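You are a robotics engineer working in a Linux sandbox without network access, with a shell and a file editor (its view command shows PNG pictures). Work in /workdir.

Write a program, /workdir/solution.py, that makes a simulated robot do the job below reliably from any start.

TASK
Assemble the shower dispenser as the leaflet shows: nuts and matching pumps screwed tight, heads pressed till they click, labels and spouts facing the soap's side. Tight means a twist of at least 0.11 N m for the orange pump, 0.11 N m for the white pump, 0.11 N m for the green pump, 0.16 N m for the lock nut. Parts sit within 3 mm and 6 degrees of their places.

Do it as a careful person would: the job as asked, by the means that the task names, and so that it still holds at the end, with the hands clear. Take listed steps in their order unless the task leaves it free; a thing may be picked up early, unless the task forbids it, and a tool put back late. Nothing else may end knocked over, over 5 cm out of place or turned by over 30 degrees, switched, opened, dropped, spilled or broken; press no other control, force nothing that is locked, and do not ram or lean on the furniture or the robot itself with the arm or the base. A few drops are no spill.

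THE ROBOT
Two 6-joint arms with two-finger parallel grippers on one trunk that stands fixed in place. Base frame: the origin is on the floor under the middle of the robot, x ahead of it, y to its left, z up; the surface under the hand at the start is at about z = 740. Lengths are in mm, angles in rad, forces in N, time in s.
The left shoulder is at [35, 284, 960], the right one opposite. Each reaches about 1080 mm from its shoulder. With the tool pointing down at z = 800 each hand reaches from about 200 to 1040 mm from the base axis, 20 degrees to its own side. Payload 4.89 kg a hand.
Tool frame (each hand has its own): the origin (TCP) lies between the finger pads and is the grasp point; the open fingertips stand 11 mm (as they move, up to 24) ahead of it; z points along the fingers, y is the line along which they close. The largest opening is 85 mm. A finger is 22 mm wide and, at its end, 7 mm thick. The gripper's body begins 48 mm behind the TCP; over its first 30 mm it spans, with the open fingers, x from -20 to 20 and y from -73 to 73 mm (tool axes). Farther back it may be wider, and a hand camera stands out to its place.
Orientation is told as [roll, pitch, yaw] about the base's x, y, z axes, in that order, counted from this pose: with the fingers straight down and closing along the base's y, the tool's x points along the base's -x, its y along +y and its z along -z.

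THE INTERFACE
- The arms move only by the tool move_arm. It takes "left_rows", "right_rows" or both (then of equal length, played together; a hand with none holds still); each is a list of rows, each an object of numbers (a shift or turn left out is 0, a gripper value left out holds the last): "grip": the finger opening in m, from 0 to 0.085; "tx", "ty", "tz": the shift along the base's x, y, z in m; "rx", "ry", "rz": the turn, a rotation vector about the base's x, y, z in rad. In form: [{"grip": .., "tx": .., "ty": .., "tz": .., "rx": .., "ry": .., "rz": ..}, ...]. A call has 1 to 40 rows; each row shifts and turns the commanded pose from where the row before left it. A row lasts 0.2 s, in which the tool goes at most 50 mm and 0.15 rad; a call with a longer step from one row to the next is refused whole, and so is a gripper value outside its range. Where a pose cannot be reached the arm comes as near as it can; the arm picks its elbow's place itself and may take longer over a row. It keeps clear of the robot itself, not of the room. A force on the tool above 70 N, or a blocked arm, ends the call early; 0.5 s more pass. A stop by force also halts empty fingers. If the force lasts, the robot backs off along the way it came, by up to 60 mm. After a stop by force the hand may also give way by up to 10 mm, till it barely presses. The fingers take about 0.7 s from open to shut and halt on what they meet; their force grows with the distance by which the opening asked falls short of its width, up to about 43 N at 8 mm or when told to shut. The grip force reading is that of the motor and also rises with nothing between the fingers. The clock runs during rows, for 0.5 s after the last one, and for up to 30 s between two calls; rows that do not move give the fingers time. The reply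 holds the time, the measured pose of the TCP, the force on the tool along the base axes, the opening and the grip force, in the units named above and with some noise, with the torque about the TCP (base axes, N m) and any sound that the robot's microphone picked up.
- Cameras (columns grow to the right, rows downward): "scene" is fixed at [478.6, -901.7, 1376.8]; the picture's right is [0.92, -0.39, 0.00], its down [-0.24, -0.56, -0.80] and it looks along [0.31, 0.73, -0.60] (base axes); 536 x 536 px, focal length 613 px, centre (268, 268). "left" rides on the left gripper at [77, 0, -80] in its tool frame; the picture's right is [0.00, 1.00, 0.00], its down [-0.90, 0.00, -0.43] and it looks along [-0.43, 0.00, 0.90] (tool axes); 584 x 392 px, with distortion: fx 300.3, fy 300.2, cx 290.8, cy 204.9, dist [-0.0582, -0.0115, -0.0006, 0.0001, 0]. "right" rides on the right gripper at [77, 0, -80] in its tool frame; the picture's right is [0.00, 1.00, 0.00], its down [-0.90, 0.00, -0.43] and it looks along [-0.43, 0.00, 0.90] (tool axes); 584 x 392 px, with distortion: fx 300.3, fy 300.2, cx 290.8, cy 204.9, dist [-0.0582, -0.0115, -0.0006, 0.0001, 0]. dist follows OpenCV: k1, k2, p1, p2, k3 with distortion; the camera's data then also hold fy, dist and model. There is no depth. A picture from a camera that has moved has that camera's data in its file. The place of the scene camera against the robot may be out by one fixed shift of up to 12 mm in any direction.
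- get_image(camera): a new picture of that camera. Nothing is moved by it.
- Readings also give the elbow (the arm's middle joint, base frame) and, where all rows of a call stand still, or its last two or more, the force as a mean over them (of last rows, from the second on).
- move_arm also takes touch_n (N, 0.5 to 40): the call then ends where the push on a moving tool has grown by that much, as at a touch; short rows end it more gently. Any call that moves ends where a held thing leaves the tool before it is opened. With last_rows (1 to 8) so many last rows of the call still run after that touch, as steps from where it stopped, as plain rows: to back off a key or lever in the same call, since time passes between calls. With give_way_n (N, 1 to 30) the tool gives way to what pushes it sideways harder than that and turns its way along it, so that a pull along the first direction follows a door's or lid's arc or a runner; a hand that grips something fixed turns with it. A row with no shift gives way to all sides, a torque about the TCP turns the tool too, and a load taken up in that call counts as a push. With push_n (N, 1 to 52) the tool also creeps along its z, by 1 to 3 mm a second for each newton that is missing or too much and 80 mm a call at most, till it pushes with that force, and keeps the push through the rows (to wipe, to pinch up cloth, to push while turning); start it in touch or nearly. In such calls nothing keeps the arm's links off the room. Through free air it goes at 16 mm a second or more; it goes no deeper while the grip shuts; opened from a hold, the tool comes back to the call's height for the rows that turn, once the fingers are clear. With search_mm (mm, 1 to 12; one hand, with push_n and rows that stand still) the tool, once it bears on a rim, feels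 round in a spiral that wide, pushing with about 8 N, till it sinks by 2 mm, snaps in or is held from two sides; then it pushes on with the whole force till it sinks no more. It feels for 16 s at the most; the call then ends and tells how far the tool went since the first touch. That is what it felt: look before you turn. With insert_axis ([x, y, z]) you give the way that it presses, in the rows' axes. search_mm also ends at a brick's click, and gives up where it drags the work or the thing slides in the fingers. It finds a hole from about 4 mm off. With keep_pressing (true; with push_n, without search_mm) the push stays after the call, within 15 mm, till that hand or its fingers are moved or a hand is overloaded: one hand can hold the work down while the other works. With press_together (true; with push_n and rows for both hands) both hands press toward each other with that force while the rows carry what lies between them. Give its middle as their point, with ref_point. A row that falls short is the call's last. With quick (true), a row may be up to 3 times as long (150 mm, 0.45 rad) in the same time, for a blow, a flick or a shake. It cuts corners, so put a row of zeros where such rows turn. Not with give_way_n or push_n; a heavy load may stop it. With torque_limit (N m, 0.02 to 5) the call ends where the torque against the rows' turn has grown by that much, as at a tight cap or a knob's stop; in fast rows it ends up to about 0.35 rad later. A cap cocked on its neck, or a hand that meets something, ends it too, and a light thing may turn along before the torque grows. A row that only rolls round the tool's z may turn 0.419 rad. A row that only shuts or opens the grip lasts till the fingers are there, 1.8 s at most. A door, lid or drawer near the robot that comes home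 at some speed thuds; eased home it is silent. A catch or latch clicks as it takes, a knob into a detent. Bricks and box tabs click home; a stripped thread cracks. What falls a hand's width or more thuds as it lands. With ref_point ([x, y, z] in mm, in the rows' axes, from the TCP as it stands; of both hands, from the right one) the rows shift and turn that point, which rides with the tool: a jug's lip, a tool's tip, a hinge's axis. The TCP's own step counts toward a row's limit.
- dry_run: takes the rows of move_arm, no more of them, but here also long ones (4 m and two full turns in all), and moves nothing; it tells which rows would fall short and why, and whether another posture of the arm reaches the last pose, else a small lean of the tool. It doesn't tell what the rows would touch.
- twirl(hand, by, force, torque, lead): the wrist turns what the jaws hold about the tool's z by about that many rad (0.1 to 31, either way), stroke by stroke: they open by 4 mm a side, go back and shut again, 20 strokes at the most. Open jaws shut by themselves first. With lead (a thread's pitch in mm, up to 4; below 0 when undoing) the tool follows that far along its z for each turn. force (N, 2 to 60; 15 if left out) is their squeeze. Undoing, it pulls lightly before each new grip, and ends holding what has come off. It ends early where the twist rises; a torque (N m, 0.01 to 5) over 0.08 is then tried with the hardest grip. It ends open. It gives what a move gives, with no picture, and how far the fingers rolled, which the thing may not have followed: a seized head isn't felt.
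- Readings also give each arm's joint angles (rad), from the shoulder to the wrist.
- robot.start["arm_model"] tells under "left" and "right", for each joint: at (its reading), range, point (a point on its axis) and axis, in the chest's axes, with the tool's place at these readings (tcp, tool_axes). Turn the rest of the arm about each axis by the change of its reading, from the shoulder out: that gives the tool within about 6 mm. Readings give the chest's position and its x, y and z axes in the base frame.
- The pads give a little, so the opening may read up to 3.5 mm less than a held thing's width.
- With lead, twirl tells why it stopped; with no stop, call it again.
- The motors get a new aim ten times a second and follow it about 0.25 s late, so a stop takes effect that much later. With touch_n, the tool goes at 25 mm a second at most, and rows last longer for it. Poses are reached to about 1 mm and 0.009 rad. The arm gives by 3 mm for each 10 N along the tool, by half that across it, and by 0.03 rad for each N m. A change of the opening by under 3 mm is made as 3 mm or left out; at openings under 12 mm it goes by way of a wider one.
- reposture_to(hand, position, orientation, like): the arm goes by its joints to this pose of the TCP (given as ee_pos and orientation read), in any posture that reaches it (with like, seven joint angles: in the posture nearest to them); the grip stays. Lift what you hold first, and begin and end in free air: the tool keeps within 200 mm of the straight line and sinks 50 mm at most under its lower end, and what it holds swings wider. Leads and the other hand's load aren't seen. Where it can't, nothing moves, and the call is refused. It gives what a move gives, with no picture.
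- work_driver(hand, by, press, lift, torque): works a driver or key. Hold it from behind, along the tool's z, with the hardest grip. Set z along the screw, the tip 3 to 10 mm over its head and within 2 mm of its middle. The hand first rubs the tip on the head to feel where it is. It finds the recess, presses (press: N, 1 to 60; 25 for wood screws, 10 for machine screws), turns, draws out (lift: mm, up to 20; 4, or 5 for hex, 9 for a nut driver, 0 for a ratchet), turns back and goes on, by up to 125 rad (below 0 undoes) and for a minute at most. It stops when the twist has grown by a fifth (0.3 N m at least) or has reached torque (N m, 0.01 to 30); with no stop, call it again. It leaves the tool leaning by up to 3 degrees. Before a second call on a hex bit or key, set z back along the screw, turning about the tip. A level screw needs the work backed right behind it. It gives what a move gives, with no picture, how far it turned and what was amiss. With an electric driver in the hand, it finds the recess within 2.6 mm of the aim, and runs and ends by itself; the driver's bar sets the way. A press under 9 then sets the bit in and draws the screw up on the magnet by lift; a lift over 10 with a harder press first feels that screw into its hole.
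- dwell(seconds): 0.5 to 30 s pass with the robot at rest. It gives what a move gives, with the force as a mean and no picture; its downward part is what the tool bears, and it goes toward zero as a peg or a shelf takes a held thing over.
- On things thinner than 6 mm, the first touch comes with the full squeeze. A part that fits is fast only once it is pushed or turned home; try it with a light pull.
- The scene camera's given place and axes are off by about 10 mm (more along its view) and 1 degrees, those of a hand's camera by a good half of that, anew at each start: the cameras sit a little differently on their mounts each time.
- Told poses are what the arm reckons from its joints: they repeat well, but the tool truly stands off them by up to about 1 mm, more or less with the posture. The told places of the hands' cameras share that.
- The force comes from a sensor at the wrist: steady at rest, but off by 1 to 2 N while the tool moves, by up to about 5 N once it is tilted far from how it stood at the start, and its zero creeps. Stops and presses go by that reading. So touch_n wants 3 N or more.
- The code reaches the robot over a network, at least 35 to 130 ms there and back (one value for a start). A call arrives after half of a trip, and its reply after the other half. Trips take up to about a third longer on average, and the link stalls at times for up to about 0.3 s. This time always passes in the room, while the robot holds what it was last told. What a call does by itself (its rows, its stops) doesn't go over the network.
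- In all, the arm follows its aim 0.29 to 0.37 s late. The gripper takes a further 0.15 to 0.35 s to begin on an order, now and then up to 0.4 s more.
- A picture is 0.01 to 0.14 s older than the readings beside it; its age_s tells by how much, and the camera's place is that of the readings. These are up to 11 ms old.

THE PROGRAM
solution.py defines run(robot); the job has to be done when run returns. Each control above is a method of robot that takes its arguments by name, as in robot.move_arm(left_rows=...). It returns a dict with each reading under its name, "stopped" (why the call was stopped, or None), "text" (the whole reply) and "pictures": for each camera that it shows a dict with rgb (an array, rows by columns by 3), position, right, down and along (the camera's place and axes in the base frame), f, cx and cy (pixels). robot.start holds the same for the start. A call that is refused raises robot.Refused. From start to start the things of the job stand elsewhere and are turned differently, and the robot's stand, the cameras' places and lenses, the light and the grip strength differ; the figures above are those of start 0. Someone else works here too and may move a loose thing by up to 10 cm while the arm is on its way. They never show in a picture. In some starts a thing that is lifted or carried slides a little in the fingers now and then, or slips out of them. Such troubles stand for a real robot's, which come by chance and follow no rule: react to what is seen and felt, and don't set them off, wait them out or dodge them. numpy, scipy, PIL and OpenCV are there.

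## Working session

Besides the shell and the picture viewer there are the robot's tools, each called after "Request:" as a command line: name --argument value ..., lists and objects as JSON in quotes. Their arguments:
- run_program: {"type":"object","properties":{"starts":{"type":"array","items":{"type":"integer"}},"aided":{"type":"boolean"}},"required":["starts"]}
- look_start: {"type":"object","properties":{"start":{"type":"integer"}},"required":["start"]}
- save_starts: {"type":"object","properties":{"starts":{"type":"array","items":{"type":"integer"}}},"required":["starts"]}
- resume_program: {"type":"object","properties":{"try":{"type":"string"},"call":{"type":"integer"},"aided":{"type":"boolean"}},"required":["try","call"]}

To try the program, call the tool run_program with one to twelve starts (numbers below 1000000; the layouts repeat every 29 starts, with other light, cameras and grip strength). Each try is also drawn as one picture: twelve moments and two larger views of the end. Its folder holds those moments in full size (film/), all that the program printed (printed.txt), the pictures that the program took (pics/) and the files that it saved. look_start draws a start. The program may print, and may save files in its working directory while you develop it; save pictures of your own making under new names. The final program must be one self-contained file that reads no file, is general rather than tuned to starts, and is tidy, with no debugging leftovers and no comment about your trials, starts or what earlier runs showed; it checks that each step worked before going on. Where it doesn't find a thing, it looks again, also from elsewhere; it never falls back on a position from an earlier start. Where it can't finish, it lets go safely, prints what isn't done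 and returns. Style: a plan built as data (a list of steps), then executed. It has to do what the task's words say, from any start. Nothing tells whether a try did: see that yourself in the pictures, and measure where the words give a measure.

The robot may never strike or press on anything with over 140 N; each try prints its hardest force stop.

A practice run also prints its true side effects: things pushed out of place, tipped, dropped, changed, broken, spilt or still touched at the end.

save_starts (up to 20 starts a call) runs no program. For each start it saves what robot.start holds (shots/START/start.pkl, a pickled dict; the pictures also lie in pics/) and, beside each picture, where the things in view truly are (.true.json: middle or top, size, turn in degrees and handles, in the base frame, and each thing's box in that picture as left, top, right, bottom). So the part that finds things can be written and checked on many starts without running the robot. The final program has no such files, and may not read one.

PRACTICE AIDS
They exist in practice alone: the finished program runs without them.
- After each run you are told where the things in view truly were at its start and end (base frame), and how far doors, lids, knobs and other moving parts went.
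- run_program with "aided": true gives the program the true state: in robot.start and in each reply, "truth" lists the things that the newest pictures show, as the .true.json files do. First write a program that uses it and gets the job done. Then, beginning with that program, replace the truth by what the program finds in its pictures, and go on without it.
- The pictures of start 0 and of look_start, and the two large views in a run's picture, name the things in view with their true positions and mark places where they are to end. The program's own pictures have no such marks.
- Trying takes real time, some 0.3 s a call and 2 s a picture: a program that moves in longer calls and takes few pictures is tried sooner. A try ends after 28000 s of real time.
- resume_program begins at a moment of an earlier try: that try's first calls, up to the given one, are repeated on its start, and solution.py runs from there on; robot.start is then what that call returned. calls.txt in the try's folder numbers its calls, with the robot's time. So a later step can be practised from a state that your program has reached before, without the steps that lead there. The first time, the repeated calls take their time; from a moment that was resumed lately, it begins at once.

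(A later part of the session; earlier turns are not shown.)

Request:
run_program --starts '[251,252,253,254,255,256,257,258,259,260,261,262]'

```text
start 251: the program ran to its end; ended at 2052 s after 727 calls; force stops 0; side effects: none; picture: runs/042_start251/film.png
truly, at the start (base frame, mm): shower rack middle [769.0, -145.0, 803.0], turned -91.0 degrees; shampoo bottle middle [913.0, -165.0, 803.0], turned 10.0 degrees; conditioner bottle middle [746.0, -638.0, 803.0], turned 85.0 degrees; body wash bottle middle [928.0, -275.0, 803.0], turned -61.0 degrees; lock bar middle [670.0, 57.0, 754.0], turned -90.0 degrees; teal soap dish middle [796.0, 146.0, 748.0], turned 1.0 degrees; pink soap middle [748.0, 59.0, 751.0], turned 82.0 degrees; orange pump middle [617.0, -522.0, 754.0], turned 71.0 degrees; pump head middle [632.0, -222.0, 750.0], turned 68.0 degrees; white pump middle [661.0, -280.0, 754.0], turned 51.0 degrees; pump head middle [615.0, -47.0, 750.0], turned -10.0 degrees; green pump middle [857.0, -412.0, 754.0], turned -64.0 degrees; pump head middle [877.0, 36.0, 750.0], turned 50.0 degrees; lock nut middle [842.0, -519.0, 747.0], turned -165.0 degrees; lock nut middle [779.0, -501.0, 747.0], turned 0.0 degrees; pump holder middle [699.0, -424.0, 777.0], turned -91.0 degrees
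truly, at the end (base frame, mm): shower rack middle [769.0, -145.0, 803.0], turned -90.0 degrees; shampoo bottle middle [801.0, -72.0, 809.0], turned -90.0 degrees; conditioner bottle middle [801.0, -144.0, 809.0], turned -91.0 degrees; body wash bottle middle [800.0, -217.0, 809.0], turned -92.0 degrees; lock bar middle [801.0, -146.0, 849.0], turned -90.0 degrees; teal soap dish middle [796.0, 146.0, 748.0], turned 1.0 degrees; pink soap middle [748.0, 59.0, 751.0], turned 82.0 degrees; orange pump middle [801.0, -72.0, 844.0], turned 179.0 degrees; pump head middle [792.0, -144.0, 894.0], turned -92.0 degrees; white pump middle [801.0, -144.0, 844.0], turned 56.0 degrees; pump head middle [792.0, -72.0, 894.0], turned -92.0 degrees; green pump middle [800.0, -217.0, 844.0], turned -173.0 degrees; pump head middle [707.0, -26.0, 749.0], turned 163.0 degrees; lock nut middle [802.0, -19.0, 858.0], turned -159.0 degrees; lock nut middle [800.0, -271.0, 858.0], turned -47.0 degrees
[364] Mishap: the head slipped out of the fingers
[423] Mishap: the fingers missed the head
[476] Mishap: there is no room for the hand
[526] Mishap: there is no room for the hand
[576] Mishap: there is no room for the hand
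[626] Mishap: there is no room for the hand
[676] Mishap: there is no room for the hand
[726] Mishap: there is no room for the hand
[726] Giving up (too many mishaps). Not done: press the head at x = 72 mm of the rack; lay the dish at x = 0 mm of the rack; lay the soap at x = 0 mm of the rack
calls 727, real 2385s, cpu 148s

start 252: the program ran to its end; ended at 1598 s after 458 calls; force stops 0; side effects: none; picture: runs/042_start252/film.png
truly, at the start (base frame, mm): shower rack middle [772.0, -94.0, 803.0], turned -88.0 degrees; shampoo bottle middle [746.0, -545.0, 803.0], turned 95.0 degrees; conditioner bottle middle [929.0, -177.0, 803.0], turned -137.0 degrees; body wash bottle middle [913.0, -305.0, 803.0], turned -104.0 degrees; lock bar middle [647.0, 123.0, 754.0], turned -88.0 degrees; teal soap dish middle [913.0, 66.0, 748.0], turned -14.0 degrees; pink soap middle [900.0, 211.0, 751.0], turned 13.0 degrees; orange pump middle [629.0, -411.0, 754.0], turned 72.0 degrees; pump head middle [732.0, 148.0, 750.0], turned 175.0 degrees; white pump middle [733.0, -329.0, 754.0], turned 178.0 degrees; pump head middle [925.0, 144.0, 750.0], turned 139.0 degrees; green pump middle [642.0, -178.0, 754.0], turned -56.0 degrees; pump head middle [931.0, -53.0, 750.0], turned -145.0 degrees; lock nut middle [839.0, -390.0, 747.0], turned 164.0 degrees; lock nut middle [777.0, -388.0, 747.0], turned -148.0 degrees; bar rest middle [647.0, 123.0, 746.0], turned -88.0 degrees
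truly, at the end (base frame, mm): shower rack middle [772.0, -94.0, 803.0], turned -88.0 degrees; shampoo bottle middle [802.0, -22.0, 809.0], turned -88.0 degrees; conditioner bottle middle [804.0, -92.0, 809.0], turned -88.0 degrees; body wash bottle middle [807.0, -165.0, 809.0], turned -89.0 degrees; lock bar middle [804.0, -93.0, 849.0], turned -89.0 degrees; teal soap dish middle [737.0, -94.0, 754.0], turned 92.0 degrees; pink soap middle [738.0, -94.0, 761.0], turned 92.0 degrees; orange pump middle [802.0, -22.0, 844.0], turned 9.0 degrees; pump head middle [793.0, -22.0, 894.0], turned -86.0 degrees; white pump middle [804.0, -92.0, 844.0], turned -6.0 degrees; pump head middle [795.0, -93.0, 894.0], turned -87.0 degrees; green pump middle [807.0, -165.0, 844.0], turned 61.0 degrees; pump head middle [798.0, -165.0, 894.0], turned -88.0 degrees; lock nut middle [800.0, 33.0, 858.0], turned 172.0 degrees; lock nut middle [808.0, -219.0, 858.0], turned -134.0 degrees
calls 458, real 2042s, cpu 68s

start 253: the program ran to its end; ended at 1882 s after 581 calls; force stops 0; side effects: none; picture: runs/042_start253/film.png
truly, at the start (base frame, mm): shower rack middle [763.0, 35.0, 803.0], turned -90.0 degrees; shampoo bottle middle [641.0, -421.0, 803.0], turned -77.0 degrees; conditioner bottle middle [871.0, -374.0, 803.0], turned 80.0 degrees; body wash bottle middle [893.0, -243.0, 803.0], turned -99.0 degrees; lock bar middle [650.0, 270.0, 754.0], turned -86.0 degrees; teal soap dish middle [827.0, 358.0, 748.0], turned 26.0 degrees; pink soap middle [913.0, 72.0, 751.0], turned -155.0 degrees; orange pump middle [906.0, -89.0, 754.0], turned -135.0 degrees; pump head middle [948.0, -7.0, 750.0], turned 101.0 degrees; white pump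 middle [647.0, -290.0, 762.0], turned 120.0 degrees; pump head middle [879.0, 203.0, 750.0], turned 164.0 degrees; green pump middle [636.0, -172.0, 754.0], turned 53.0 degrees; pump head middle [802.0, 235.0, 750.0], turned 14.0 degrees; lock nut middle [618.0, -118.0, 747.0], turned 129.0 degrees; lock nut middle [778.0, -207.0, 747.0], turned -128.0 degrees; pump holder middle [695.0, -229.0, 777.0], turned -92.0 degrees
truly, at the end (base frame, mm): shower rack middle [763.0, 35.0, 803.0], turned -90.0 degrees; shampoo bottle middle [796.0, 107.0, 809.0], turned -91.0 degrees; conditioner bottle middle [795.0, 35.0, 809.0], turned -90.0 degrees; body wash bottle middle [795.0, -37.0, 809.0], turned -91.0 degrees; lock bar middle [795.0, 35.0, 849.0], turned -90.0 degrees; teal soap dish middle [729.0, 35.0, 754.0], turned 90.0 degrees; pink soap middle [729.0, 35.0, 761.0], turned -90.0 degrees; orange pump middle [796.0, 107.0, 844.0], turned -53.0 degrees; pump head middle [786.0, -37.0, 894.0], turned -90.0 degrees; white pump middle [795.0, 35.0, 844.0], turned 44.0 degrees; pump head middle [787.0, 106.0, 894.0], turned -90.0 degrees; green pump middle [795.0, -37.0, 844.0], turned -39.0 degrees; pump head middle [786.0, 35.0, 894.0], turned -90.0 degrees; lock nut middle [795.0, 161.0, 858.0], turned 140.0 degrees; lock nut middle [795.0, -91.0, 858.0], turned -114.0 degrees
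[506] Mishap: the soap does not sit right
calls 581, real 2354s, cpu 78s

start 254: the program ran to its end; ended at 1753 s after 720 calls; force stops 0; side effects: shower bottle2 on the floor; picture: runs/042_start254/film.png
truly, at the start (base frame, mm): shower rack middle [763.0, 35.0, 803.0], turned -90.0 degrees; shampoo bottle middle [875.0, -165.0, 803.0], turned -41.0 degrees; conditioner bottle middle [815.0, -273.0, 803.0], turned 167.0 degrees; body wash bottle middle [912.0, 84.0, 803.0], turned 168.0 degrees; lock bar middle [646.0, 213.0, 754.0], turned -86.0 degrees; teal soap dish middle [833.0, 348.0, 748.0], turned -93.0 degrees; pink soap middle [829.0, 259.0, 751.0], turned -8.0 degrees; orange pump middle [615.0, -233.0, 754.0], turned 147.0 degrees; pump head middle [909.0, 345.0, 750.0], turned 175.0 degrees; white pump middle [703.0, -380.0, 754.0], turned -6.0 degrees; pump head middle [670.0, 388.0, 750.0], turned -109.0 degrees; green pump middle [771.0, -409.0, 754.0], turned -11.0 degrees; pump head middle [740.0, 245.0, 750.0], turned 116.0 degrees; lock nut middle [888.0, 170.0, 747.0], turned -139.0 degrees; lock nut middle [913.0, -29.0, 747.0], turned -177.0 degrees; pump holder middle [678.0, -224.0, 777.0], turned -109.0 degrees
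truly, at the end (base frame, mm): shower rack middle [763.0, 35.0, 803.0], turned -90.0 degrees; shampoo bottle middle [795.0, 107.0, 809.0], turned -90.0 degrees; conditioner bottle middle [795.0, 33.0, 809.0], turned -90.0 degrees; body wash bottle middle [433.0, -271.0, 24.0], turned -23.0 degrees; lock bar middle [646.0, 213.0, 754.0], turned -86.0 degrees; teal soap dish middle [833.0, 348.0, 748.0], turned -93.0 degrees; pink soap middle [829.0, 259.0, 751.0], turned -8.0 degrees; orange pump middle [615.0, -233.0, 754.0], turned 147.0 degrees; pump head middle [909.0, 345.0, 750.0], turned 175.0 degrees; white pump middle [703.0, -380.0, 754.0], turned -6.0 degrees; pump head middle [670.0, 388.0, 750.0], turned -109.0 degrees; green pump middle [771.0, -409.0, 754.0], turned -11.0 degrees; pump head middle [740.0, 245.0, 750.0], turned 116.0 degrees; lock nut middle [888.0, 170.0, 747.0], turned -139.0 degrees; lock nut middle [913.0, -29.0, 747.0], turned -177.0 degrees
[98] Mishap: the green bottle slipped out of the fingers
[159] Mishap: the green bottle slipped out of the fingers
[220] Mishap: the green bottle slipped out of the fingers
[319] Mishap: no green bottle or no rack is in sight
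[419] Mishap: no green bottle or no rack is in sight
[519] Mishap: no green bottle or no rack is in sight
[619] Mishap: no green bottle or no rack is in sight
[719] Mishap: no green bottle or no rack is in sight
[719] Giving up (too many mishaps). Not done: lay the green bottle at x = 72 mm of the rack; lay the bar at x = 0 mm of the rack; draw the white bottle at x = 0 mm of the rack; screw the nut at x = -126 mm of the rack; screw the nut at x = 126 mm of the rack; screw the orange pump at x = -72 mm of the rack; screw the white pump at x = 0 mm of the rack; screw the green pump at x = 72 mm of the rack; press the head at x = -72 mm of the rack; press the head at x = 0 mm of the rack; press the head at x = 72 mm of the rack; lay the dish at x = 0 mm of the rack; lay the soap at x = 0 mm of the rack
calls 720, real 2075s, cpu 524s

start 255: the program ran to its end; ended at 1675 s after 509 calls; force stops 0; side effects: none; picture: runs/042_start255/film.png
truly, at the start (base frame, mm): shower rack middle [763.0, -115.0, 803.0], turned -90.0 degrees; shampoo bottle middle [767.0, -597.0, 803.0], turned -102.0 degrees; conditioner bottle middle [793.0, -425.0, 803.0], turned -140.0 degrees; body wash bottle middle [938.0, -324.0, 803.0], turned 7.0 degrees; lock bar middle [665.0, 118.0, 754.0], turned -89.0 degrees; teal soap dish middle [895.0, 163.0, 748.0], turned 83.0 degrees; pink soap middle [747.0, 254.0, 751.0], turned -3.0 degrees; orange pump middle [882.0, -250.0, 754.0], turned -9.0 degrees; pump head middle [813.0, 166.0, 750.0], turned 96.0 degrees; white pump middle [821.0, -332.0, 755.0], turned -6.0 degrees; pump head middle [826.0, 110.0, 750.0], turned -89.0 degrees; green pump middle [912.0, -445.0, 754.0], turned -146.0 degrees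; pump head middle [851.0, 255.0, 750.0], turned 116.0 degrees; lock nut middle [870.0, -71.0, 747.0], turned -24.0 degrees; lock nut middle [650.0, -180.0, 747.0], turned 28.0 degrees; bar rest middle [665.0, 118.0, 746.0], turned -89.0 degrees
truly, at the end (base frame, mm): shower rack middle [763.0, -115.0, 803.0], turned -90.0 degrees; shampoo bottle middle [795.0, -43.0, 809.0], turned -90.0 degrees; conditioner bottle middle [796.0, -115.0, 809.0], turned -90.0 degrees; body wash bottle middle [795.0, -187.0, 809.0], turned -91.0 degrees; lock bar middle [795.0, -114.0, 849.0], turned -90.0 degrees; teal soap dish middle [729.0, -115.0, 754.0], turned 90.0 degrees; pink soap middle [728.0, -115.0, 761.0], turned -91.0 degrees; orange pump middle [795.0, -43.0, 844.0], turned -150.0 degrees; pump head middle [786.0, -187.0, 894.0], turned -89.0 degrees; white pump middle [796.0, -115.0, 844.0], turned 144.0 degrees; pump head middle [786.0, -43.0, 894.0], turned -91.0 degrees; green pump middle [795.0, -187.0, 844.0], turned 27.0 degrees; pump head middle [787.0, -115.0, 894.0], turned -90.0 degrees; lock nut middle [795.0, -241.0, 858.0], turned -130.0 degrees; lock nut middle [794.0, 11.0, 858.0], turned 35.0 degrees
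calls 509, real 2097s, cpu 72s

start 256: the program ran to its end; ended at 1938 s after 583 calls; force stops 0; side effects: none; picture: runs/042_start256/film.png
truly, at the start (base frame, mm): shower rack middle [763.0, 35.0, 803.0], turned -90.0 degrees; shampoo bottle middle [803.0, -162.0, 803.0], turned 152.0 degrees; conditioner bottle middle [858.0, -343.0, 803.0], turned -160.0 degrees; body wash bottle middle [793.0, -423.0, 803.0], turned -156.0 degrees; lock bar middle [664.0, 257.0, 754.0], turned -90.0 degrees; teal soap dish middle [899.0, 369.0, 748.0], turned -179.0 degrees; pink soap middle [853.0, 273.0, 751.0], turned -156.0 degrees; orange pump middle [932.0, -152.0, 754.0], turned -66.0 degrees; pump head middle [773.0, 340.0, 750.0], turned 81.0 degrees; white pump middle [920.0, -225.0, 754.0], turned -17.0 degrees; pump head middle [657.0, -67.0, 750.0], turned 177.0 degrees; green pump middle [609.0, -230.0, 754.0], turned -98.0 degrees; pump head middle [936.0, 87.0, 750.0], turned 118.0 degrees; lock nut middle [735.0, -197.0, 747.0], turned -148.0 degrees; lock nut middle [897.0, -2.0, 747.0], turned 133.0 degrees; bar rest middle [664.0, 257.0, 746.0], turned -90.0 degrees
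truly, at the end (base frame, mm): shower rack middle [763.0, 35.0, 803.0], turned -90.0 degrees; shampoo bottle middle [795.0, 107.0, 809.0], turned -89.0 degrees; conditioner bottle middle [796.0, 34.0, 809.0], turned -90.0 degrees; body wash bottle middle [795.0, -36.0, 809.0], turned -90.0 degrees; lock bar middle [795.0, 36.0, 849.0], turned -90.0 degrees; teal soap dish middle [728.0, 35.0, 754.0], turned 90.0 degrees; pink soap middle [729.0, 35.0, 761.0], turned -89.0 degrees; orange pump middle [795.0, 107.0, 844.0], turned -163.0 degrees; pump head middle [786.0, 34.0, 894.0], turned -90.0 degrees; white pump middle [796.0, 34.0, 844.0], turned 107.0 degrees; pump head middle [786.0, 107.0, 894.0], turned -89.0 degrees; green pump middle [795.0, -36.0, 844.0], turned 30.0 degrees; pump head middle [786.0, -36.0, 894.0], turned -89.0 degrees; lock nut middle [795.0, 161.0, 858.0], turned 169.0 degrees; lock nut middle [795.0, -91.0, 858.0], turned 34.0 degrees
[259] Mishap: the white pump is not screwed tight
[342] Mishap: the green pump is not where it was
calls 583, real 2425s, cpu 80s

start 257: the program ran to its end; ended at 1833 s after 583 calls; force stops 0; side effects: none; picture: runs/042_start257/film.png
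truly, at the start (base frame, mm): shower rack middle [776.0, -96.0, 803.0], turned -86.0 degrees; shampoo bottle middle [697.0, -553.0, 803.0], turned 14.0 degrees; conditioner bottle middle [846.0, -304.0, 803.0], turned 25.0 degrees; body wash bottle middle [881.0, -426.0, 803.0], turned -93.0 degrees; lock bar middle [655.0, 132.0, 754.0], turned -89.0 degrees; teal soap dish middle [895.0, 225.0, 748.0], turned -62.0 degrees; pink soap middle [937.0, -156.0, 751.0], turned -95.0 degrees; orange pump middle [876.0, -516.0, 754.0], turned -47.0 degrees; pump head middle [811.0, 174.0, 750.0], turned -159.0 degrees; white pump middle [763.0, -380.0, 754.0], turned 166.0 degrees; pump head middle [797.0, 252.0, 750.0], turned -133.0 degrees; green pump middle [931.0, -356.0, 754.0], turned 109.0 degrees; pump head middle [934.0, 117.0, 750.0], turned -44.0 degrees; lock nut middle [952.0, 35.0, 747.0], turned 82.0 degrees; lock nut middle [653.0, -151.0, 747.0], turned -10.0 degrees; pump holder middle [684.0, -386.0, 777.0], turned -98.0 degrees
truly, at the end (base frame, mm): shower rack middle [776.0, -95.0, 803.0], turned -86.0 degrees; shampoo bottle middle [802.0, -21.0, 809.0], turned -85.0 degrees; conditioner bottle middle [808.0, -92.0, 809.0], turned -87.0 degrees; body wash bottle middle [813.0, -164.0, 809.0], turned -86.0 degrees; lock bar middle [808.0, -92.0, 849.0], turned -86.0 degrees; teal soap dish middle [742.0, -98.0, 754.0], turned -86.0 degrees; pink soap middle [742.0, -97.0, 761.0], turned -86.0 degrees; orange pump middle [802.0, -21.0, 844.0], turned 180.0 degrees; pump head middle [799.0, -93.0, 894.0], turned -85.0 degrees; white pump middle [808.0, -92.0, 844.0], turned 31.0 degrees; pump head middle [793.0, -22.0, 894.0], turned -86.0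 degrees; green pump middle [813.0, -164.0, 844.0], turned 55.0 degrees; pump head middle [804.0, -165.0, 894.0], turned -86.0 degrees; lock nut middle [817.0, -218.0, 858.0], turned 32.0 degrees; lock nut middle [798.0, 33.0, 858.0], turned -1.0 degrees
[488] Mishap: the fingers missed the dish
calls 583, real 2232s, cpu 89s

start 258: the program ran to its end; ended at 1757 s after 517 calls; force stops 0; side effects: none; picture: runs/042_start258/film.png
truly, at the start (base frame, mm): shower rack middle [778.0, -6.0, 803.0], turned -95.0 degrees; shampoo bottle middle [913.0, -78.0, 803.0], turned -33.0 degrees; conditioner bottle middle [876.0, -397.0, 803.0], turned 31.0 degrees; body wash bottle middle [842.0, -222.0, 803.0], turned 64.0 degrees; lock bar middle [670.0, 207.0, 754.0], turned -90.0 degrees; teal soap dish middle [869.0, 325.0, 748.0], turned 66.0 degrees; pink soap middle [836.0, 191.0, 751.0], turned -84.0 degrees; orange pump middle [813.0, -373.0, 754.0], turned -173.0 degrees; pump head middle [742.0, 248.0, 750.0], turned -63.0 degrees; white pump middle [639.0, 13.0, 754.0], turned -94.0 degrees; pump head middle [934.0, 69.0, 750.0], turned -100.0 degrees; green pump middle [954.0, -278.0, 755.0], turned 128.0 degrees; pump head middle [906.0, 146.0, 750.0], turned -123.0 degrees; lock nut middle [658.0, -133.0, 747.0], turned -77.0 degrees; lock nut middle [907.0, -199.0, 747.0], turned -22.0 degrees; pump holder middle [695.0, -295.0, 777.0], turned -90.0 degrees
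truly, at the end (base frame, mm): shower rack middle [777.0, -6.0, 803.0], turned -95.0 degrees; shampoo bottle middle [815.0, 63.0, 809.0], turned -95.0 degrees; conditioner bottle middle [809.0, -8.0, 809.0], turned -96.0 degrees; body wash bottle middle [804.0, -80.0, 809.0], turned -95.0 degrees; lock bar middle [810.0, -8.0, 849.0], turned -95.0 degrees; teal soap dish middle [743.0, -2.0, 754.0], turned 85.0 degrees; pink soap middle [742.0, -4.0, 761.0], turned -95.0 degrees; orange pump middle [815.0, 63.0, 844.0], turned 159.0 degrees; pump head middle [806.0, 64.0, 894.0], turned -94.0 degrees; white pump middle [809.0, -8.0, 844.0], turned 71.0 degrees; pump head middle [795.0, -79.0, 894.0], turned -94.0 degrees; green pump middle [804.0, -80.0, 844.0], turned 10.0 degrees; pump head middle [800.0, -7.0, 894.0], turned -96.0 degrees; lock nut middle [819.0, 117.0, 858.0], turned -71.0 degrees; lock nut middle [799.0, -134.0, 858.0], turned -13.0 degrees
[212] Mishap: the white pump is not where it was
calls 517, real 2139s, cpu 73s

start 259: the program ran to its end; ended at 2360 s after 899 calls; force stops 0; side effects: shower thumb nut1 on the floor; picture: runs/042_start259/film.png
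truly, at the start (base frame, mm): shower rack middle [763.0, -15.0, 803.0], turned -90.0 degrees; shampoo bottle middle [848.0, -382.0, 803.0], turned -22.0 degrees; conditioner bottle middle [736.0, -454.0, 803.0], turned 161.0 degrees; body wash bottle middle [905.0, 4.0, 803.0], turned -58.0 degrees; lock bar middle [650.0, 230.0, 754.0], turned -91.0 degrees; teal soap dish middle [810.0, 329.0, 748.0], turned 48.0 degrees; pink soap middle [911.0, 256.0, 751.0], turned -9.0 degrees; orange pump middle [892.0, -180.0, 754.0], turned 155.0 degrees; pump head middle [641.0, 18.0, 750.0], turned -38.0 degrees; white pump middle [774.0, -333.0, 754.0], turned -75.0 degrees; pump head middle [721.0, 296.0, 750.0], turned -35.0 degrees; green pump middle [651.0, -317.0, 754.0], turned 17.0 degrees; pump head middle [876.0, 164.0, 750.0], turned 113.0 degrees; lock nut middle [921.0, -107.0, 747.0], turned -62.0 degrees; lock nut middle [622.0, -114.0, 747.0], turned -101.0 degrees; pump holder middle [708.0, -294.0, 777.0], turned -101.0 degrees
truly, at the end (base frame, mm): shower rack middle [763.0, -15.0, 803.0], turned -90.0 degrees; shampoo bottle middle [795.0, 58.0, 809.0], turned -90.0 degrees; conditioner bottle middle [795.0, -16.0, 809.0], turned -90.0 degrees; body wash bottle middle [795.0, -87.0, 809.0], turned -90.0 degrees; lock bar middle [795.0, -15.0, 849.0], turned -90.0 degrees; teal soap dish middle [810.0, 329.0, 748.0], turned 48.0 degrees; pink soap middle [911.0, 256.0, 751.0], turned -9.0 degrees; orange pump middle [892.0, -180.0, 754.0], turned 155.0 degrees; pump head middle [641.0, 18.0, 750.0], turned -38.0 degrees; white pump middle [774.0, -333.0, 754.0], turned -75.0 degrees; pump head middle [721.0, 296.0, 750.0], turned -35.0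 degrees; green pump middle [651.0, -317.0, 754.0], turned 17.0 degrees; pump head middle [876.0, 164.0, 750.0], turned 113.0 degrees; lock nut middle [794.0, 111.0, 858.0], turned -95.0 degrees
[100] Mishap: the green bottle slipped out of the fingers
[298] Mishap: no nut or no rack is in sight
[398] Mishap: no nut or no rack is in sight
[448] Mishap: there is no room for the hand
[498] Mishap: there is no room for the hand
[598] Mishap: no nut or no rack is in sight
[698] Mishap: no nut or no rack is in sight
[798] Mishap: no nut or no rack is in sight
[898] Mishap: no nut or no rack is in sight
[898] Giving up (too many mishaps). Not done: screw the nut at x = 126 mm of the rack; screw the orange pump at x = -72 mm of the rack; screw the white pump at x = 0 mm of the rack; screw the green pump at x = 72 mm of the rack; press the head at x = -72 mm of the rack; press the head at x = 0 mm of the rack; press the head at x = 72 mm of the rack; lay the dish at x = 0 mm of the rack; lay the soap at x = 0 mm of the rack
calls 899, real 2574s, cpu 508s

start 260: the program ran to its end; ended at 1798 s after 566 calls; force stops 0; side effects: none; picture: runs/042_start260/film.png
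truly, at the start (base frame, mm): shower rack middle [763.0, -65.0, 803.0], turned -90.0 degrees; shampoo bottle middle [792.0, -338.0, 803.0], turned -112.0 degrees; conditioner bottle middle [900.0, -105.0, 803.0], turned -170.0 degrees; body wash bottle middle [650.0, -116.0, 803.0], turned -176.0 degrees; lock bar middle [670.0, 157.0, 754.0], turned -90.0 degrees; teal soap dish middle [822.0, 183.0, 748.0], turned 119.0 degrees; pink soap middle [917.0, 10.0, 751.0], turned 143.0 degrees; orange pump middle [820.0, -472.0, 754.0], turned -116.0 degrees; pump head middle [927.0, 191.0, 750.0], turned -137.0 degrees; white pump middle [878.0, -393.0, 754.0], turned -29.0 degrees; pump head middle [611.0, 247.0, 750.0], turned 3.0 degrees; green pump middle [843.0, -535.0, 754.0], turned -142.0 degrees; pump head middle [847.0, 295.0, 750.0], turned -23.0 degrees; lock nut middle [647.0, -34.0, 747.0], turned -102.0 degrees; lock nut middle [901.0, -288.0, 747.0], turned 173.0 degrees; pump holder middle [695.0, -345.0, 777.0], turned -90.0 degrees
truly, at the end (base frame, mm): shower rack middle [762.0, -65.0, 803.0], turned -90.0 degrees; shampoo bottle middle [795.0, 6.0, 809.0], turned -89.0 degrees; conditioner bottle middle [795.0, -65.0, 809.0], turned -91.0 degrees; body wash bottle middle [795.0, -137.0, 809.0], turned -89.0 degrees; lock bar middle [794.0, -66.0, 849.0], turned -90.0 degrees; teal soap dish middle [728.0, -66.0, 754.0], turned 89.0 degrees; pink soap middle [728.0, -66.0, 761.0], turned 91.0 degrees; orange pump middle [795.0, 6.0, 844.0], turned 73.0 degrees; pump head middle [786.0, -137.0, 894.0], turned -90.0 degrees; white pump middle [795.0, -65.0, 844.0], turned 179.0 degrees; pump head middle [786.0, -65.0, 894.0], turned -91.0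 degrees; green pump middle [795.0, -137.0, 844.0], turned 154.0 degrees; pump head middle [786.0, 6.0, 894.0], turned -91.0 degrees; lock nut middle [794.0, -191.0, 858.0], turned -134.0 degrees; lock nut middle [794.0, 61.0, 858.0], turned 23.0 degrees
[424] Mishap: the fingers missed the soap
[487] Mishap: there is no clear path
calls 566, real 2134s, cpu 84s

start 261: the program ran to its end; ended at 1782 s after 548 calls; force stops 0; side effects: none; picture: runs/042_start261/film.png
truly, at the start (base frame, mm): shower rack middle [781.0, -106.0, 803.0], turned -82.0 degrees; shampoo bottle middle [740.0, -596.0, 803.0], turned 176.0 degrees; conditioner bottle middle [840.0, -535.0, 803.0], turned 175.0 degrees; body wash bottle middle [792.0, -391.0, 803.0], turned -164.0 degrees; lock bar middle [662.0, 96.0, 754.0], turned -87.0 degrees; teal soap dish middle [856.0, 133.0, 748.0], turned -107.0 degrees; pink soap middle [766.0, 179.0, 751.0], turned -94.0 degrees; orange pump middle [790.0, -467.0, 754.0], turned 179.0 degrees; pump head middle [776.0, 275.0, 750.0], turned 79.0 degrees; white pump middle [889.0, -371.0, 754.0], turned -144.0 degrees; pump head middle [957.0, 153.0, 750.0], turned -133.0 degrees; green pump middle [639.0, -104.0, 754.0], turned 138.0 degrees; pump head middle [960.0, -84.0, 750.0], turned -150.0 degrees; lock nut middle [641.0, -274.0, 747.0], turned 53.0 degrees; lock nut middle [608.0, 12.0, 747.0], turned 89.0 degrees; pump holder middle [710.0, -404.0, 777.0], turned -90.0 degrees
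truly, at the end (base frame, mm): shower rack middle [781.0, -106.0, 803.0], turned -82.0 degrees; shampoo bottle middle [803.0, -30.0, 809.0], turned -82.0 degrees; conditioner bottle middle [813.0, -101.0, 809.0], turned -83.0 degrees; body wash bottle middle [823.0, -173.0, 809.0], turned -82.0 degrees; lock bar middle [813.0, -101.0, 849.0], turned -83.0 degrees; teal soap dish middle [748.0, -110.0, 754.0], turned -82.0 degrees; pink soap middle [748.0, -111.0, 761.0], turned -83.0 degrees; orange pump middle [803.0, -30.0, 844.0], turned -156.0 degrees; pump head middle [794.0, -32.0, 894.0], turned -82.0 degrees; white pump middle [813.0, -101.0, 844.0], turned -69.0 degrees; pump head middle [804.0, -103.0, 894.0], turned -83.0 degrees; green pump middle [823.0, -173.0, 844.0], turned -141.0 degrees; pump head middle [814.0, -174.0, 894.0], turned -83.0 degrees; lock nut middle [796.0, 23.0, 858.0], turned 77.0 degrees; lock nut middle [829.0, -227.0, 858.0], turned 50.0 degrees
[76] Mishap: the orange bottle slipped out of the fingers
calls 548, real 2173s, cpu 83s

start 262: the program ran to its end; ended at 1512 s after 448 calls; force stops 0; side effects: none; picture: runs/042_start262/film.png
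truly, at the start (base frame, mm): shower rack middle [763.0, -115.0, 803.0], turned -90.0 degrees; shampoo bottle middle [862.0, -357.0, 803.0], turned 35.0 degrees; conditioner bottle middle [919.0, -225.0, 803.0], turned -27.0 degrees; body wash bottle middle [761.0, -556.0, 803.0], turned 69.0 degrees; lock bar middle [645.0, 75.0, 754.0], turned -93.0 degrees; teal soap dish middle [805.0, 234.0, 748.0], turned -142.0 degrees; pink soap middle [904.0, -115.0, 751.0], turned 70.0 degrees; orange pump middle [750.0, -426.0, 754.0], turned 178.0 degrees; pump head middle [724.0, 138.0, 750.0], turned 21.0 degrees; white pump middle [672.0, -143.0, 754.0], turned 23.0 degrees; pump head middle [887.0, -5.0, 750.0], turned 147.0 degrees; green pump middle [882.0, -529.0, 754.0], turned 38.0 degrees; pump head middle [900.0, 160.0, 750.0], turned -63.0 degrees; lock nut middle [835.0, 103.0, 747.0], turned -55.0 degrees; lock nut middle [628.0, -103.0, 747.0], turned 31.0 degrees; bar rest middle [645.0, 75.0, 746.0], turned -93.0 degrees
truly, at the end (base frame, mm): shower rack middle [763.0, -115.0, 803.0], turned -90.0 degrees; shampoo bottle middle [795.0, -44.0, 809.0], turned -90.0 degrees; conditioner bottle middle [795.0, -115.0, 809.0], turned -89.0 degrees; body wash bottle middle [795.0, -187.0, 809.0], turned -90.0 degrees; lock bar middle [795.0, -115.0, 849.0], turned -90.0 degrees; teal soap dish middle [729.0, -115.0, 754.0], turned -90.0 degrees; pink soap middle [730.0, -115.0, 761.0], turned 89.0 degrees; orange pump middle [795.0, -44.0, 844.0], turned -32.0 degrees; pump head middle [786.0, -115.0, 894.0], turned -91.0 degrees; white pump middle [795.0, -115.0, 844.0], turned -163.0 degrees; pump head middle [786.0, -187.0, 894.0], turned -90.0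 degrees; green pump middle [795.0, -187.0, 844.0], turned 150.0 degrees; pump head middle [786.0, -44.0, 894.0], turned -90.0 degrees; lock nut middle [795.0, 11.0, 858.0], turned -43.0 degrees; lock nut middle [794.0, -241.0, 858.0], turned 51.0 degrees
calls 448, real 1916s, cpu 68s
```

```bash
cd /workdir; ls runs | tail -14; cat dev/slips.py | head -40; cat dev/crop.py | head -50
```

```text
040_start245
041_start248
042_start251
042_start252
042_start253
042_start254
042_start255
042_start256
042_start257
042_start258
042_start259
042_start260
042_start261
042_start262
import glob,re
for r in sorted(glob.glob('/workdir/runs/03[1-9]_*')+glob.glob('/workdir/runs/04*')+glob.glob('/workdir/runs/02[5-8]_*')):
    try: L=open(r+'/log.txt').read().splitlines()
    except: continue
    end='GAVE UP' if any('Giving' in l or 'Not done' in l for l in L) else 'ok'
    for i,l in enumerate(L):
        if 'left the tool' in l and '->' in l:
            p=re.search(r'-> (\[.*?\])',l)[1];row=(re.search(r'row (\d+)',l) or '??')[1]
            take=[x for x in L[:i] if ' take ' in x][-1];name=re.search(r'take (.*?) (left|right)',take)[1]
            f=next((x for x in L[i:] if ' found '+name in x),'')
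            print(r[14:],name.ljust(14),p.ljust(26),'row',row.ljust(3),f.split(name)[-1].replace('array','')[:40].ljust(40),end)
exec(open('/workdir/dev/offline.py').read())
# usage: crop.py run:from:to:x,y,z ...  -> the nearest views of that point, enlarged
ims=[];N=int(os.environ.get('N',5));S=int(os.environ.get('S',80))
for a in sys.argv[1:]:
    r,f,t,p=a.split(':');run=R(r);c=np.array(p.split(','),float)
    ns=[n for n in sorted(int(f[-8:-4]) for f in glob.glob(run+'/v*.pkl')) if int(f)<=n<=int(t)]
    V=[(n,lv(run,n)) for n in ns];V=[(n,v) for n,v in V if in_sight(v,c[None],[it for it in v.items if it[0] not in (HEAD,NUT)])[0]]
    row=[]
    for n,v in sorted(V,key=lambda nv:np.linalg.norm(nv[1].eye-c))[:N]:
        s=int(S*300/np.linalg.norm(v.eye-c))
        im=cv2.getRectSubPix(v.rgb,(s,s),tuple(map(float,v.project(c))))[::-1,::-1,::-1]
        im=cv2.resize(im,(250,250),interpolation=cv2.INTER_CUBIC);cv2.putText(im,f'{r[-3:]} {n}',(3,15),0,0.5,(0,0,255),1);row.append(im)
    ims.append(np.hstack(row+[np.zeros((250,250,3),np.uint8)]*(N-len(row))))
cv2.imwrite('/workdir/pics/m.png',np.vstack(ims))
```

```bash
cd /workdir; python dev/slips.py; echo; grep -v "guess\|verify" runs/042_start254/log.txt | sed -n '/green bottle at/,$p' | cut -c1-260 | head -70
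```

```text
025_start123 nut            [753.4, -133.7, 791.3]     row 4    (([ 758. , -133.8,  740. ]), 0)         GAVE UP
027_start183 bar            [807.0, -3.6, 940.4]       row 7    (([749.3,  39. , 751.5]), 94)           GAVE UP
027_start189 orange bottle  [714.0, -183.0, 896.8]     row 10   False                                   GAVE UP
027_start196 bar            [781.7, 102.9, 935.6]      row 13   False                                   GAVE UP
031_start330 soap           [835.5, 164.7, 900.2]      row 24   (([838.7, 137.9, 740. ]), 130)          ok
032_start336 white bottle   [789.6, -177.1, 932.3]     row 7    (([ 788.1, -177. ,  740. ]), 54)        GAVE UP
032_start343 white bottle   [794.4, 35.2, 868.3]       row 4    False                                   GAVE UP
033_start205 white bottle   [709.2, -488.7, 929.4]     row 7    (([ 705.1, -487.5,  741.6]), 51)        ok
033_start212 orange bottle  [828.4, -25.4, 983.7]      row 21   (([ 904.3, -147.2,  766.2]), -30)       ok
033_start212 nut            [641.5, -71.0, 866.8]      row 7    (([641.8, -70.1, 740. ]), 1)            ok
033_start212 soap           [907.7, 179.8, 800.8]      row 33   (([930.4, 179.7, 740. ]), 89)           ok
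034_start215 white bottle   [796.0, -271.7, 984.6]     row 25   (([ 790.8, -319.5,  740. ]), 41)        ok
034_start215 soap           [781.2, 136.0, 913.1]      row 10   (([779.3, 136. , 740. ]), 57)           ok
034_start219 bar            [803.7, 12.3, 935.4]       row 14   (([739.3,  44. , 749. ]), -90)          GAVE UP
034_start220 soap           [915.1, 81.1, 906.4]       row 9    (([918. ,  80.9, 740. ]), 94)           ok
034_start220 soap           [833.7, -66.3, 796.7]      row 4    (([830. , -72.7, 740. ]), 149)          ok
034_start223 orange bottle  [810.6, -403.4, 987.9]     row 19   (([ 769.4, -425.8,  768.9]), -160)      GAVE UP
035_start215 soap           [781.6, 135.8, 910.7]      row 10   (([776.4, 130.5, 760.1]), -143)         ok
036_start227 nut            [735.0, -197.5, 790.9]     row 4    (([ 734.7, -197.3,  740. ]), 3)         GAVE UP
036_start227 head           [673.2, -68.0, 920.3]      row 12   (([763. ,  55. , 734.9]), 0)            GAVE UP
036_start227 head           [677.6, -70.5, 896.0]      row 10   (([795. , 104.2, 882.8]), -92)          GAVE UP
036_start228 bar            [803.0, -16.2, 937.1]      row 18   (([632.4, -50.8, 740. ]), 115)          ok
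036_start228 bar            [804.7, -92.5, 874.6]      row 1    (([808.6, -92.4, 846.4]), -86)          ok
036_start228 nut            [947.9, 38.5, 851.6]       row 6    (([953.1,  36.1, 740. ]), 3)            ok
036_start230 bar            [794.8, -15.0, 940.0]      row 8    (([727.4, -23.2, 755.6]), 78)           ok
036_start230 white pump     [769.6, -64.0, 931.4]      row 19   (([ 742.5, -110.5,  756.3]), 129)       ok
036_start231 white pump     [924.4, -219.9, 851.9]     row 13   (([ 923.5, -278.3,  754.9]), -70)       ok
036_start233 orange bottle  [861.1, -357.6, 968.5]     row 10   (([ 878.3, -417.2,  763.2]), 173)       GAVE UP
036_start233 head           [884.3, -1.6, 989.6]       row 15   (([794.5, -45.4, 883.6]), -92)          GAVE UP
036_start234 nut            [721.2, -154.2, 896.8]     row 12   (([ 611.5, -120. ,  751.4]), -166)      GAVE UP
036_start237 white bottle   [903.2, -452.4, 862.6]     row 4    (([ 903.3, -452.4,  740. ]), 19)        ok
037_start233 soap           [668.6, -4.4, 862.6]       row 6    (([670. , -13.9, 740. ]), 37)           ok
039_start240 white bottle   [827.8, -299.0, 989.3]     row 15   (([ 865.9, -190.3,  765.6]), -93)       ok
039_start245 green bottle   [780.9, -142.7, 911.9]     row 12   (([ 724.1, -197.9,  740. ]), 5)         GAVE UP
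039_start245 bar            [797.0, -66.5, 929.2]      row 8    (([654.1, -91.3, 746.5]), 102)          GAVE UP
039_start248 head           [937.0, 238.9, 916.0]      row 11   (([959.9, 199.1, 749.7]), 77)           GAVE UP
039_start250 orange pump    [677.4, 59.1, 970.2]       row 32   False                                   GAVE UP
040_start245 bar            [656.5, -81.2, 777.8]      row 1    (([658.2, -90.3, 740. ]), 100)          ok
040_start245 bar            [656.6, -81.2, 778.0]      row 1    (([658.2, -90.3, 740. ]), 100)          ok
042_start251 head           [649.8, -57.3, 839.4]      row 30   (([ 764. , -122.2,  772.9]), -167)      GAVE UP
042_start254 green bottle   [886.4, 38.4, 936.7]       row 21   (([978.6, 115.7, 764.5]), 168)          GAVE UP
042_start254 green bottle   [927.2, 33.0, 955.2]       row 16   (([926.4,  90.2, 763.6]), 173)          GAVE UP
042_start254 green bottle   [643.9, -67.6, 957.6]      row 38   False                                   GAVE UP
042_start259 green bottle   [751.2, -128.6, 955.3]     row 27   (([ 701.8, -110.6,  763.9]), 67)        GAVE UP
042_start261 orange bottle  [807.8, -46.9, 982.9]      row 27   (([ 757.1, -189.9,  766.8]), 83)        ok

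[88 215s] ===== lay lay the green bottle at x = 72 mm of the rack
[88 215s] take green bottle right tilts 0.52 0.52 width 47.4 to [795. -37. 746.]
[92 226s] measure green bottle 2 [-0.43  0.25  0.  ] [ 0.  0. -0.] 1.0
[94 230s] feel None [-0.15 -0.33 -0.03] [-0.7 -0.8  0.1]
[95 231s] gripped green bottle 46.4 [-0.6 -0.2  1. ] [ 0.11  0.06 -0.47]
[98 238s] move_arm {} -> [886.4, 38.4, 936.7] [-0.316, -0.065, 1.555] 37.1 {'heard': 'thud', 'stopped': 'stopped in row 21 (right hand): the held thing left the tool; the commanded pose is now the measured one'}
Mishap: the green bottle slipped out of the fingers
[149 332s] found green bottle (array([978.6, 115.7, 764.5]), 168)
[149 332s] label green bottle [-0.05   nan   nan  0.  ]
[149 332s] take green bottle left tilts 0.65 1.05 width 51 to [664. -65. 740.]
[153 351s] measure green bottle 2 [ 1.17  0.09 -0.53] [ 0.01  0.07 -0.01] 0.84
[155 355s] feel None [-0.74  0.81  0.1 ] [ 1.2 -1.5  0.4]
[156 356s] gripped green bottle 51.6 [ 2.5 -1.8  3.5] [ 1.27  0.09 -1.93]
[159 362s] move_arm {} -> [927.2, 33.0, 955.2] [0.536, 0.255, -1.442] 40.9 {'heard': 'thud', 'stopped': 'stopped in row 16 (left hand): the held thing left the tool; the commanded pose is now the measured one'}
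Mishap: the green bottle slipped out of the fingers
[209 459s] found green bottle (array([926.4,  90.2, 763.6]), 173)
[209 459s] label green bottle [-0.14   nan  0.07  0.91]
[209 459s] take green bottle right tilts 0.87 0.79 width 51 to [664. -65. 740.]
[214 488s] measure green bottle 2 [0.   0.62 1.91] [-0.01 -0.03  0.  ] 0.82
[216 492s] feel None [ 0.36  0.3  -0.52] [-0.9 -1.9  1. ]
[217 493s] gripped green bottle 53.6 [-1.6 -2.3  4.9] [ 1.08 -0.   -0.74]
[220 504s] move_arm {} -> [643.9, -67.6, 957.6] [0.0, -0.782, 0.089] 40.9 {'heard': 'thud', 'stopped': 'stopped in row 38 (right hand): the held thing left the tool; the commanded pose is now the measured one'}
Mishap: the green bottle slipped out of the fingers
[221 509s] move_arm {} -> [699.4, -576.4, 1040.0] [0.0, -0.002, -0.087] 85.3 {'heard': 'thud'}
[269 594s]   tumble green bottle [788. -38. 744.] [0.07 0.   1.  ] 0.48 [0.54, 0.35]
[269 594s]   tumble green bottle [788. -38. 744.] [0.07 0.   1.  ] 0.48 [0.54, 0.35]
[319 719s]   tumble green bottle [787. -34. 751.] [ 0.04 -0.05  1.  ] 0.47 [0.43, 0.27]
[319 719s]   tumble green bottle [787. -34. 751.] [ 0.04 -0.05  1.  ] 0.47 [0.43, 0.27]
[319 719s] found green bottle False
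Mishap: no green bottle or no rack is in sight
[369 843s]   tumble green bottle [788. -38. 746.] [0.06 0.01 1.  ] 0.5 [0.42, 0.34]
[369 843s]   tumble green bottle [788. -38. 746.] [0.06 0.01 1.  ] 0.5 [0.42, 0.34]
[419 968s]   tumble green bottle [788. -35. 736.] [0.1  0.01 0.99] 0.49 [0.46, 0.37]
[419 968s]   tumble green bottle [788. -35. 736.] [0.1  0.01 0.99] 0.49 [0.46, 0.37]
[419 968s] found green bottle False
Mishap: no green bottle or no rack is in sight
[469 1093s]   tumble green bottle [787. -36. 743.] [ 0.08 -0.08  0.99] 0.5 [0.38, 0.31]
[469 1093s]   tumble green bottle [787. -36. 743.] [ 0.08 -0.08  0.99] 0.5 [0.38, 0.31]
[519 1217s]   tumble green bottle [787. -35. 742.] [ 0.08 -0.09  0.99] 0.48 [0.46, 0.29]
[519 1217s]   tumble green bottle [787. -35. 742.] [ 0.08 -0.09  0.99] 0.48 [0.46, 0.29]
[519 1217s] found green bottle False
Mishap: no green bottle or no rack is in sight
[569 1342s]   tumble green bottle [790. -40. 734.] [0.09 0.07 0.99] 0.5 [0.47, 0.4]
[569 1342s]   tumble green bottle [790. -40. 734.] [0.09 0.07 0.99] 0.5 [0.47, 0.4]
[619 1467s]   tumble green bottle [788. -37. 736.] [0.09 0.01 1.  ] 0.47 [0.44, 0.33]
[619 1467s]   tumble green bottle [788. -37. 736.] [0.09 0.01 1.  ] 0.47 [0.44, 0.33]
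[619 1467s] found green bottle False
Mishap: no green bottle or no rack is in sight
[669 1592s]   tumble green bottle [788. -37. 742.] [ 0.08 -0.02  1.  ] 0.48 [0.44, 0.33]
[669 1592s]   tumble green bottle [788. -37. 742.] [ 0.08 -0.02  1.  ] 0.48 [0.44, 0.33]
[719 1716s]   tumble green bottle [788. -37. 744.] [0.07 0.   1.  ] 0.5 [0.46, 0.33]
[719 1716s]   tumble green bottle [788. -37. 744.] [0.07 0.   1.  ] 0.5 [0.46, 0.33]
[719 1716s] found green bottle False
Mishap: no green bottle or no rack is in sight
Giving up (too many mishaps). Not done: lay the green bottle at x = 72 mm of the rack; lay the bar at x = 0 mm of the rack; draw the white bottle at x = 0 mm of the rack; screw the nut at x = -126 mm of the rack; screw the nut at x = 126 mm of the rack; screw 
```

```bash
cd /workdir; grep -v "guess" runs/042_start251/log.txt | awk -F'[][ ]' '$2>=350 && $2<=480' | cut -c1-260 | grep -v verify | head -60; echo ------; grep -v "guess" runs/042_start259/log.txt | awk -F'[][ ]' '$2>=85 && $2<=300' | cut -c1-220 | grep -v "seen\|feel\|measure" | head -70
```

```text
[353 1263s] measure rack 2 [-0.98  0.08  0.  ] [ 0.  0. -0.] 0.9
[353 1263s] inspect head 2 [-0.26  0.43  0.  ] [ 0.    0.   -0.04] 0.86 tipped 0.012
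[353 1263s] ===== press press the head at x = 72 mm of the rack
[353 1263s] take head left tilts 0.0 0.0 width 23.8 to [649. -57. 740.]
[358 1280s] measure head 2 [ 0.16 -0.42  0.  ] [0. 0. 0.] 0.96
[360 1283s] feel None [ 0.37  0.01 -0.04] [-0.4  1.1  1.1]
[361 1285s] gripped head 23.7 [-0.5  1.6  1.3] [-0.36  0.08 -0.06]
[364 1293s] move_arm {} -> [649.8, -57.3, 839.4] [0.0, -0.002, -1.082] 13.1 {'stopped': 'stopped in row 30 (left hand): the held thing left the tool; the commanded pose is now the measured one'}
[416 1390s]   tumble head [ 764. -122.  773.] [ 0.08  0.55 -0.83] 0.74 [0.54, 0.15]
[416 1390s] found head (array([ 764. , -122.2,  772.9]), -167)
[416 1390s] take head left tilts 0.73 1.04 width 16.5 to [649. -57. 920.]
[420 1423s] measure head 2 [ 0.22  4.7  -1.03] [-0.14  0.09  0.04] 0.58
[422 1427s] feel None [-0.2   0.19  0.43] [-0.1  1.8  0.9]
[423 1428s] gripped head 6.4 [0.2 0.6 0.8] [-0.14  0.11 -0.52]
[476 1528s]   tumble head [ 768. -145.  738.] [0.06 0.06 1.  ] 0.76 [0.57, 0.67]
[476 1528s] found head (array([ 768.5, -145.5,  738.2]), 180)
------
[89 219s] inspect white bottle 2 [0.29 0.55 0.  ] [0.   0.   0.01] 0.87 tipped 0.004
[89 219s] ===== lay lay the green bottle at x = 72 mm of the rack
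[89 219s] take green bottle left tilts 0.26 0.26 width 47.4 to [795. -87. 746.]
[97 244s] gripped green bottle 46.1 [0.1 0.4 2. ] [ 0.43  0.24 -0.85]
[101 260s] move_arm {} -> [429.7, 559.3, 1119.5] [0.001, -0.005, -0.004] 37.2 {'heard': 'thud, thud, thud, thud'}
[150 352s] verify rack [0.4 0.2 0. ] 0.84
[150 352s] verify bar [-0.1  0.   0. ] 0.96
[150 352s] verify dish [-0.  -0.1  0. ] 0.74
[150 352s] verify soap [-0.1 -0.2  0. ] 0.89
[150 352s] verify holder [ 0.1 -0.1  0. ] 0.78
[150 352s] verify head [-0.2 -0.   0. ] 0.97
[150 352s] verify head [ 0.  -0.1  0. ] 0.95
[150 352s] verify head [-0.2  0.1  0. ] 0.98
[150 352s] verify orange pump [-0.2  0.2  0.1] 0.95
[150 352s] verify green pump [ 0.1 -0.   0.6] 0.94
[150 352s] verify nut [-0.5  0.2  0. ] 0.99
[150 352s] verify nut [0.8 1.4 0. ] 0.26
[150 352s] verify white pump [-0.1  0.2 -0.3] 0.92
[150 352s]   tumble nut [795. -43. 814.] [-0.03 -0.94 -0.33] 0.74 [0.54, 0.0]
[150 352s]   tumble nut [795. -43. 814.] [-0.03 -0.94 -0.33] 0.74 [0.54, 0.0]
[200 479s]   tumble nut [760. -43. 756.] [-0.2  -0.21 -0.96] 0.62 [0.73, 0.0]
[200 479s]   tumble nut [760. -43. 756.] [-0.2  -0.21 -0.96] 0.62 [0.73, 0.0]
[200 479s] found green bottle (array([ 701.8, -110.6,  763.9]), 67)
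[200 479s] label green bottle [ 0.04   nan  0.04 -0.  ]
[200 479s] found nut False
[200 479s] take green bottle right tilts 0.79 0.79 width 47.4 to [ 663. -135.  740.]
[208 533s] gripped green bottle 46.1 [ 1.5  0.  -1. ] [0.03 0.18 0.39]
[216 550s] take green bottle left tilts 0.0 0.0 width 47.4 to [796. -87. 746.]
[224 574s] gripped green bottle 46.1 [ 1.3 -0.7  1.2] [-0.2   0.11 -0.26]
[232 594s] lowered [-0.   -0.08  0.  ]
[237 603s] inspect green bottle 2 [-0.15 -0.37  0.  ] [ 0.  0. -0.] 0.84 tipped 0.004
[237 603s] ===== lay lay the bar at x = 0 mm of the rack
[237 603s] take bar right tilts 0.0 0.0 width 39.6 to [796. -15. 846.]
[246 630s] gripped bar 40.0 [ 0.2 -0.4  0.4] [-0.7  -0.45 -0.61]
[254 645s] lowered [ 0.38  0.12 -0.2 ]
[259 653s] inspect bar 2 [-0.24 -0.1   0.  ] [0. 0. 0.] 0.9 tipped 0.006
[259 653s] ===== draw draw the white bottle at x = 0 mm of the rack
[259 653s] pull 0
[259 653s] ===== screw screw the nut at x = -126 mm of the rack
[259 653s] take nut right tilts 0.26 0.26 width 23.5 to [ 663. -115.  740.]
[266 669s] gripped nut 21.9 [1.  0.3 0.3] [ 0.75  0.04 -0.16]
[274 686s] take nut left tilts 0.0 0.0 width 23.5 to [796. 111. 851.]
[282 710s] gripped nut 21.9 [ 0.9 -0.2  1.1] [0.62 0.1  0.16]
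[288 721s] mate [-0.31  0.06  0.  ] 0.93
[290 725s] lowered [-0.28 -0.11  5.8 ]
[291 790s] twirl {'hand': 'left', 'by': 31.0, 'force': 15, 'torque': 0.22, 'lead': 1.0} -> [794.9, 111.3, 882.2] [0.005, 0.003, -2.787] 33.2 {'fingers rolled': 18.326, 'strokes': 7}
[291 790s] twirled 4.54
[292 852s] twirl {'hand': 'left', 'by': 30.52995380426178, 'force': 15, 'torque': 0.22, 'lead': 1.0} -> [795.1, 111.2, 879.4] [-0.007, -0.007, -2.786] 34.0 {'fingers rolled': 15.708, 'strokes': 6}
[292 852s] twirled 1.74
[293 886s] twirl {'hand': 'left', 'by': 12.937034944158508, 'force': 15, 'torque': 0.22, 'lead': 1.0} -> [795.1, 111.2, 878.7] [0.0, 0.011, -0.459] 34.0 {'fingers rolled': 3.543, 'strokes': 4, 'stopped': 'the twist at th
[293 886s] twirled 1.04
[298 893s] inspect nut 2 [0.13 0.69 0.  ] [0. 0. 0.] 0.81 tipped 0.001
[298 893s] ===== screw screw the nut at x = 126 mm of the rack
```

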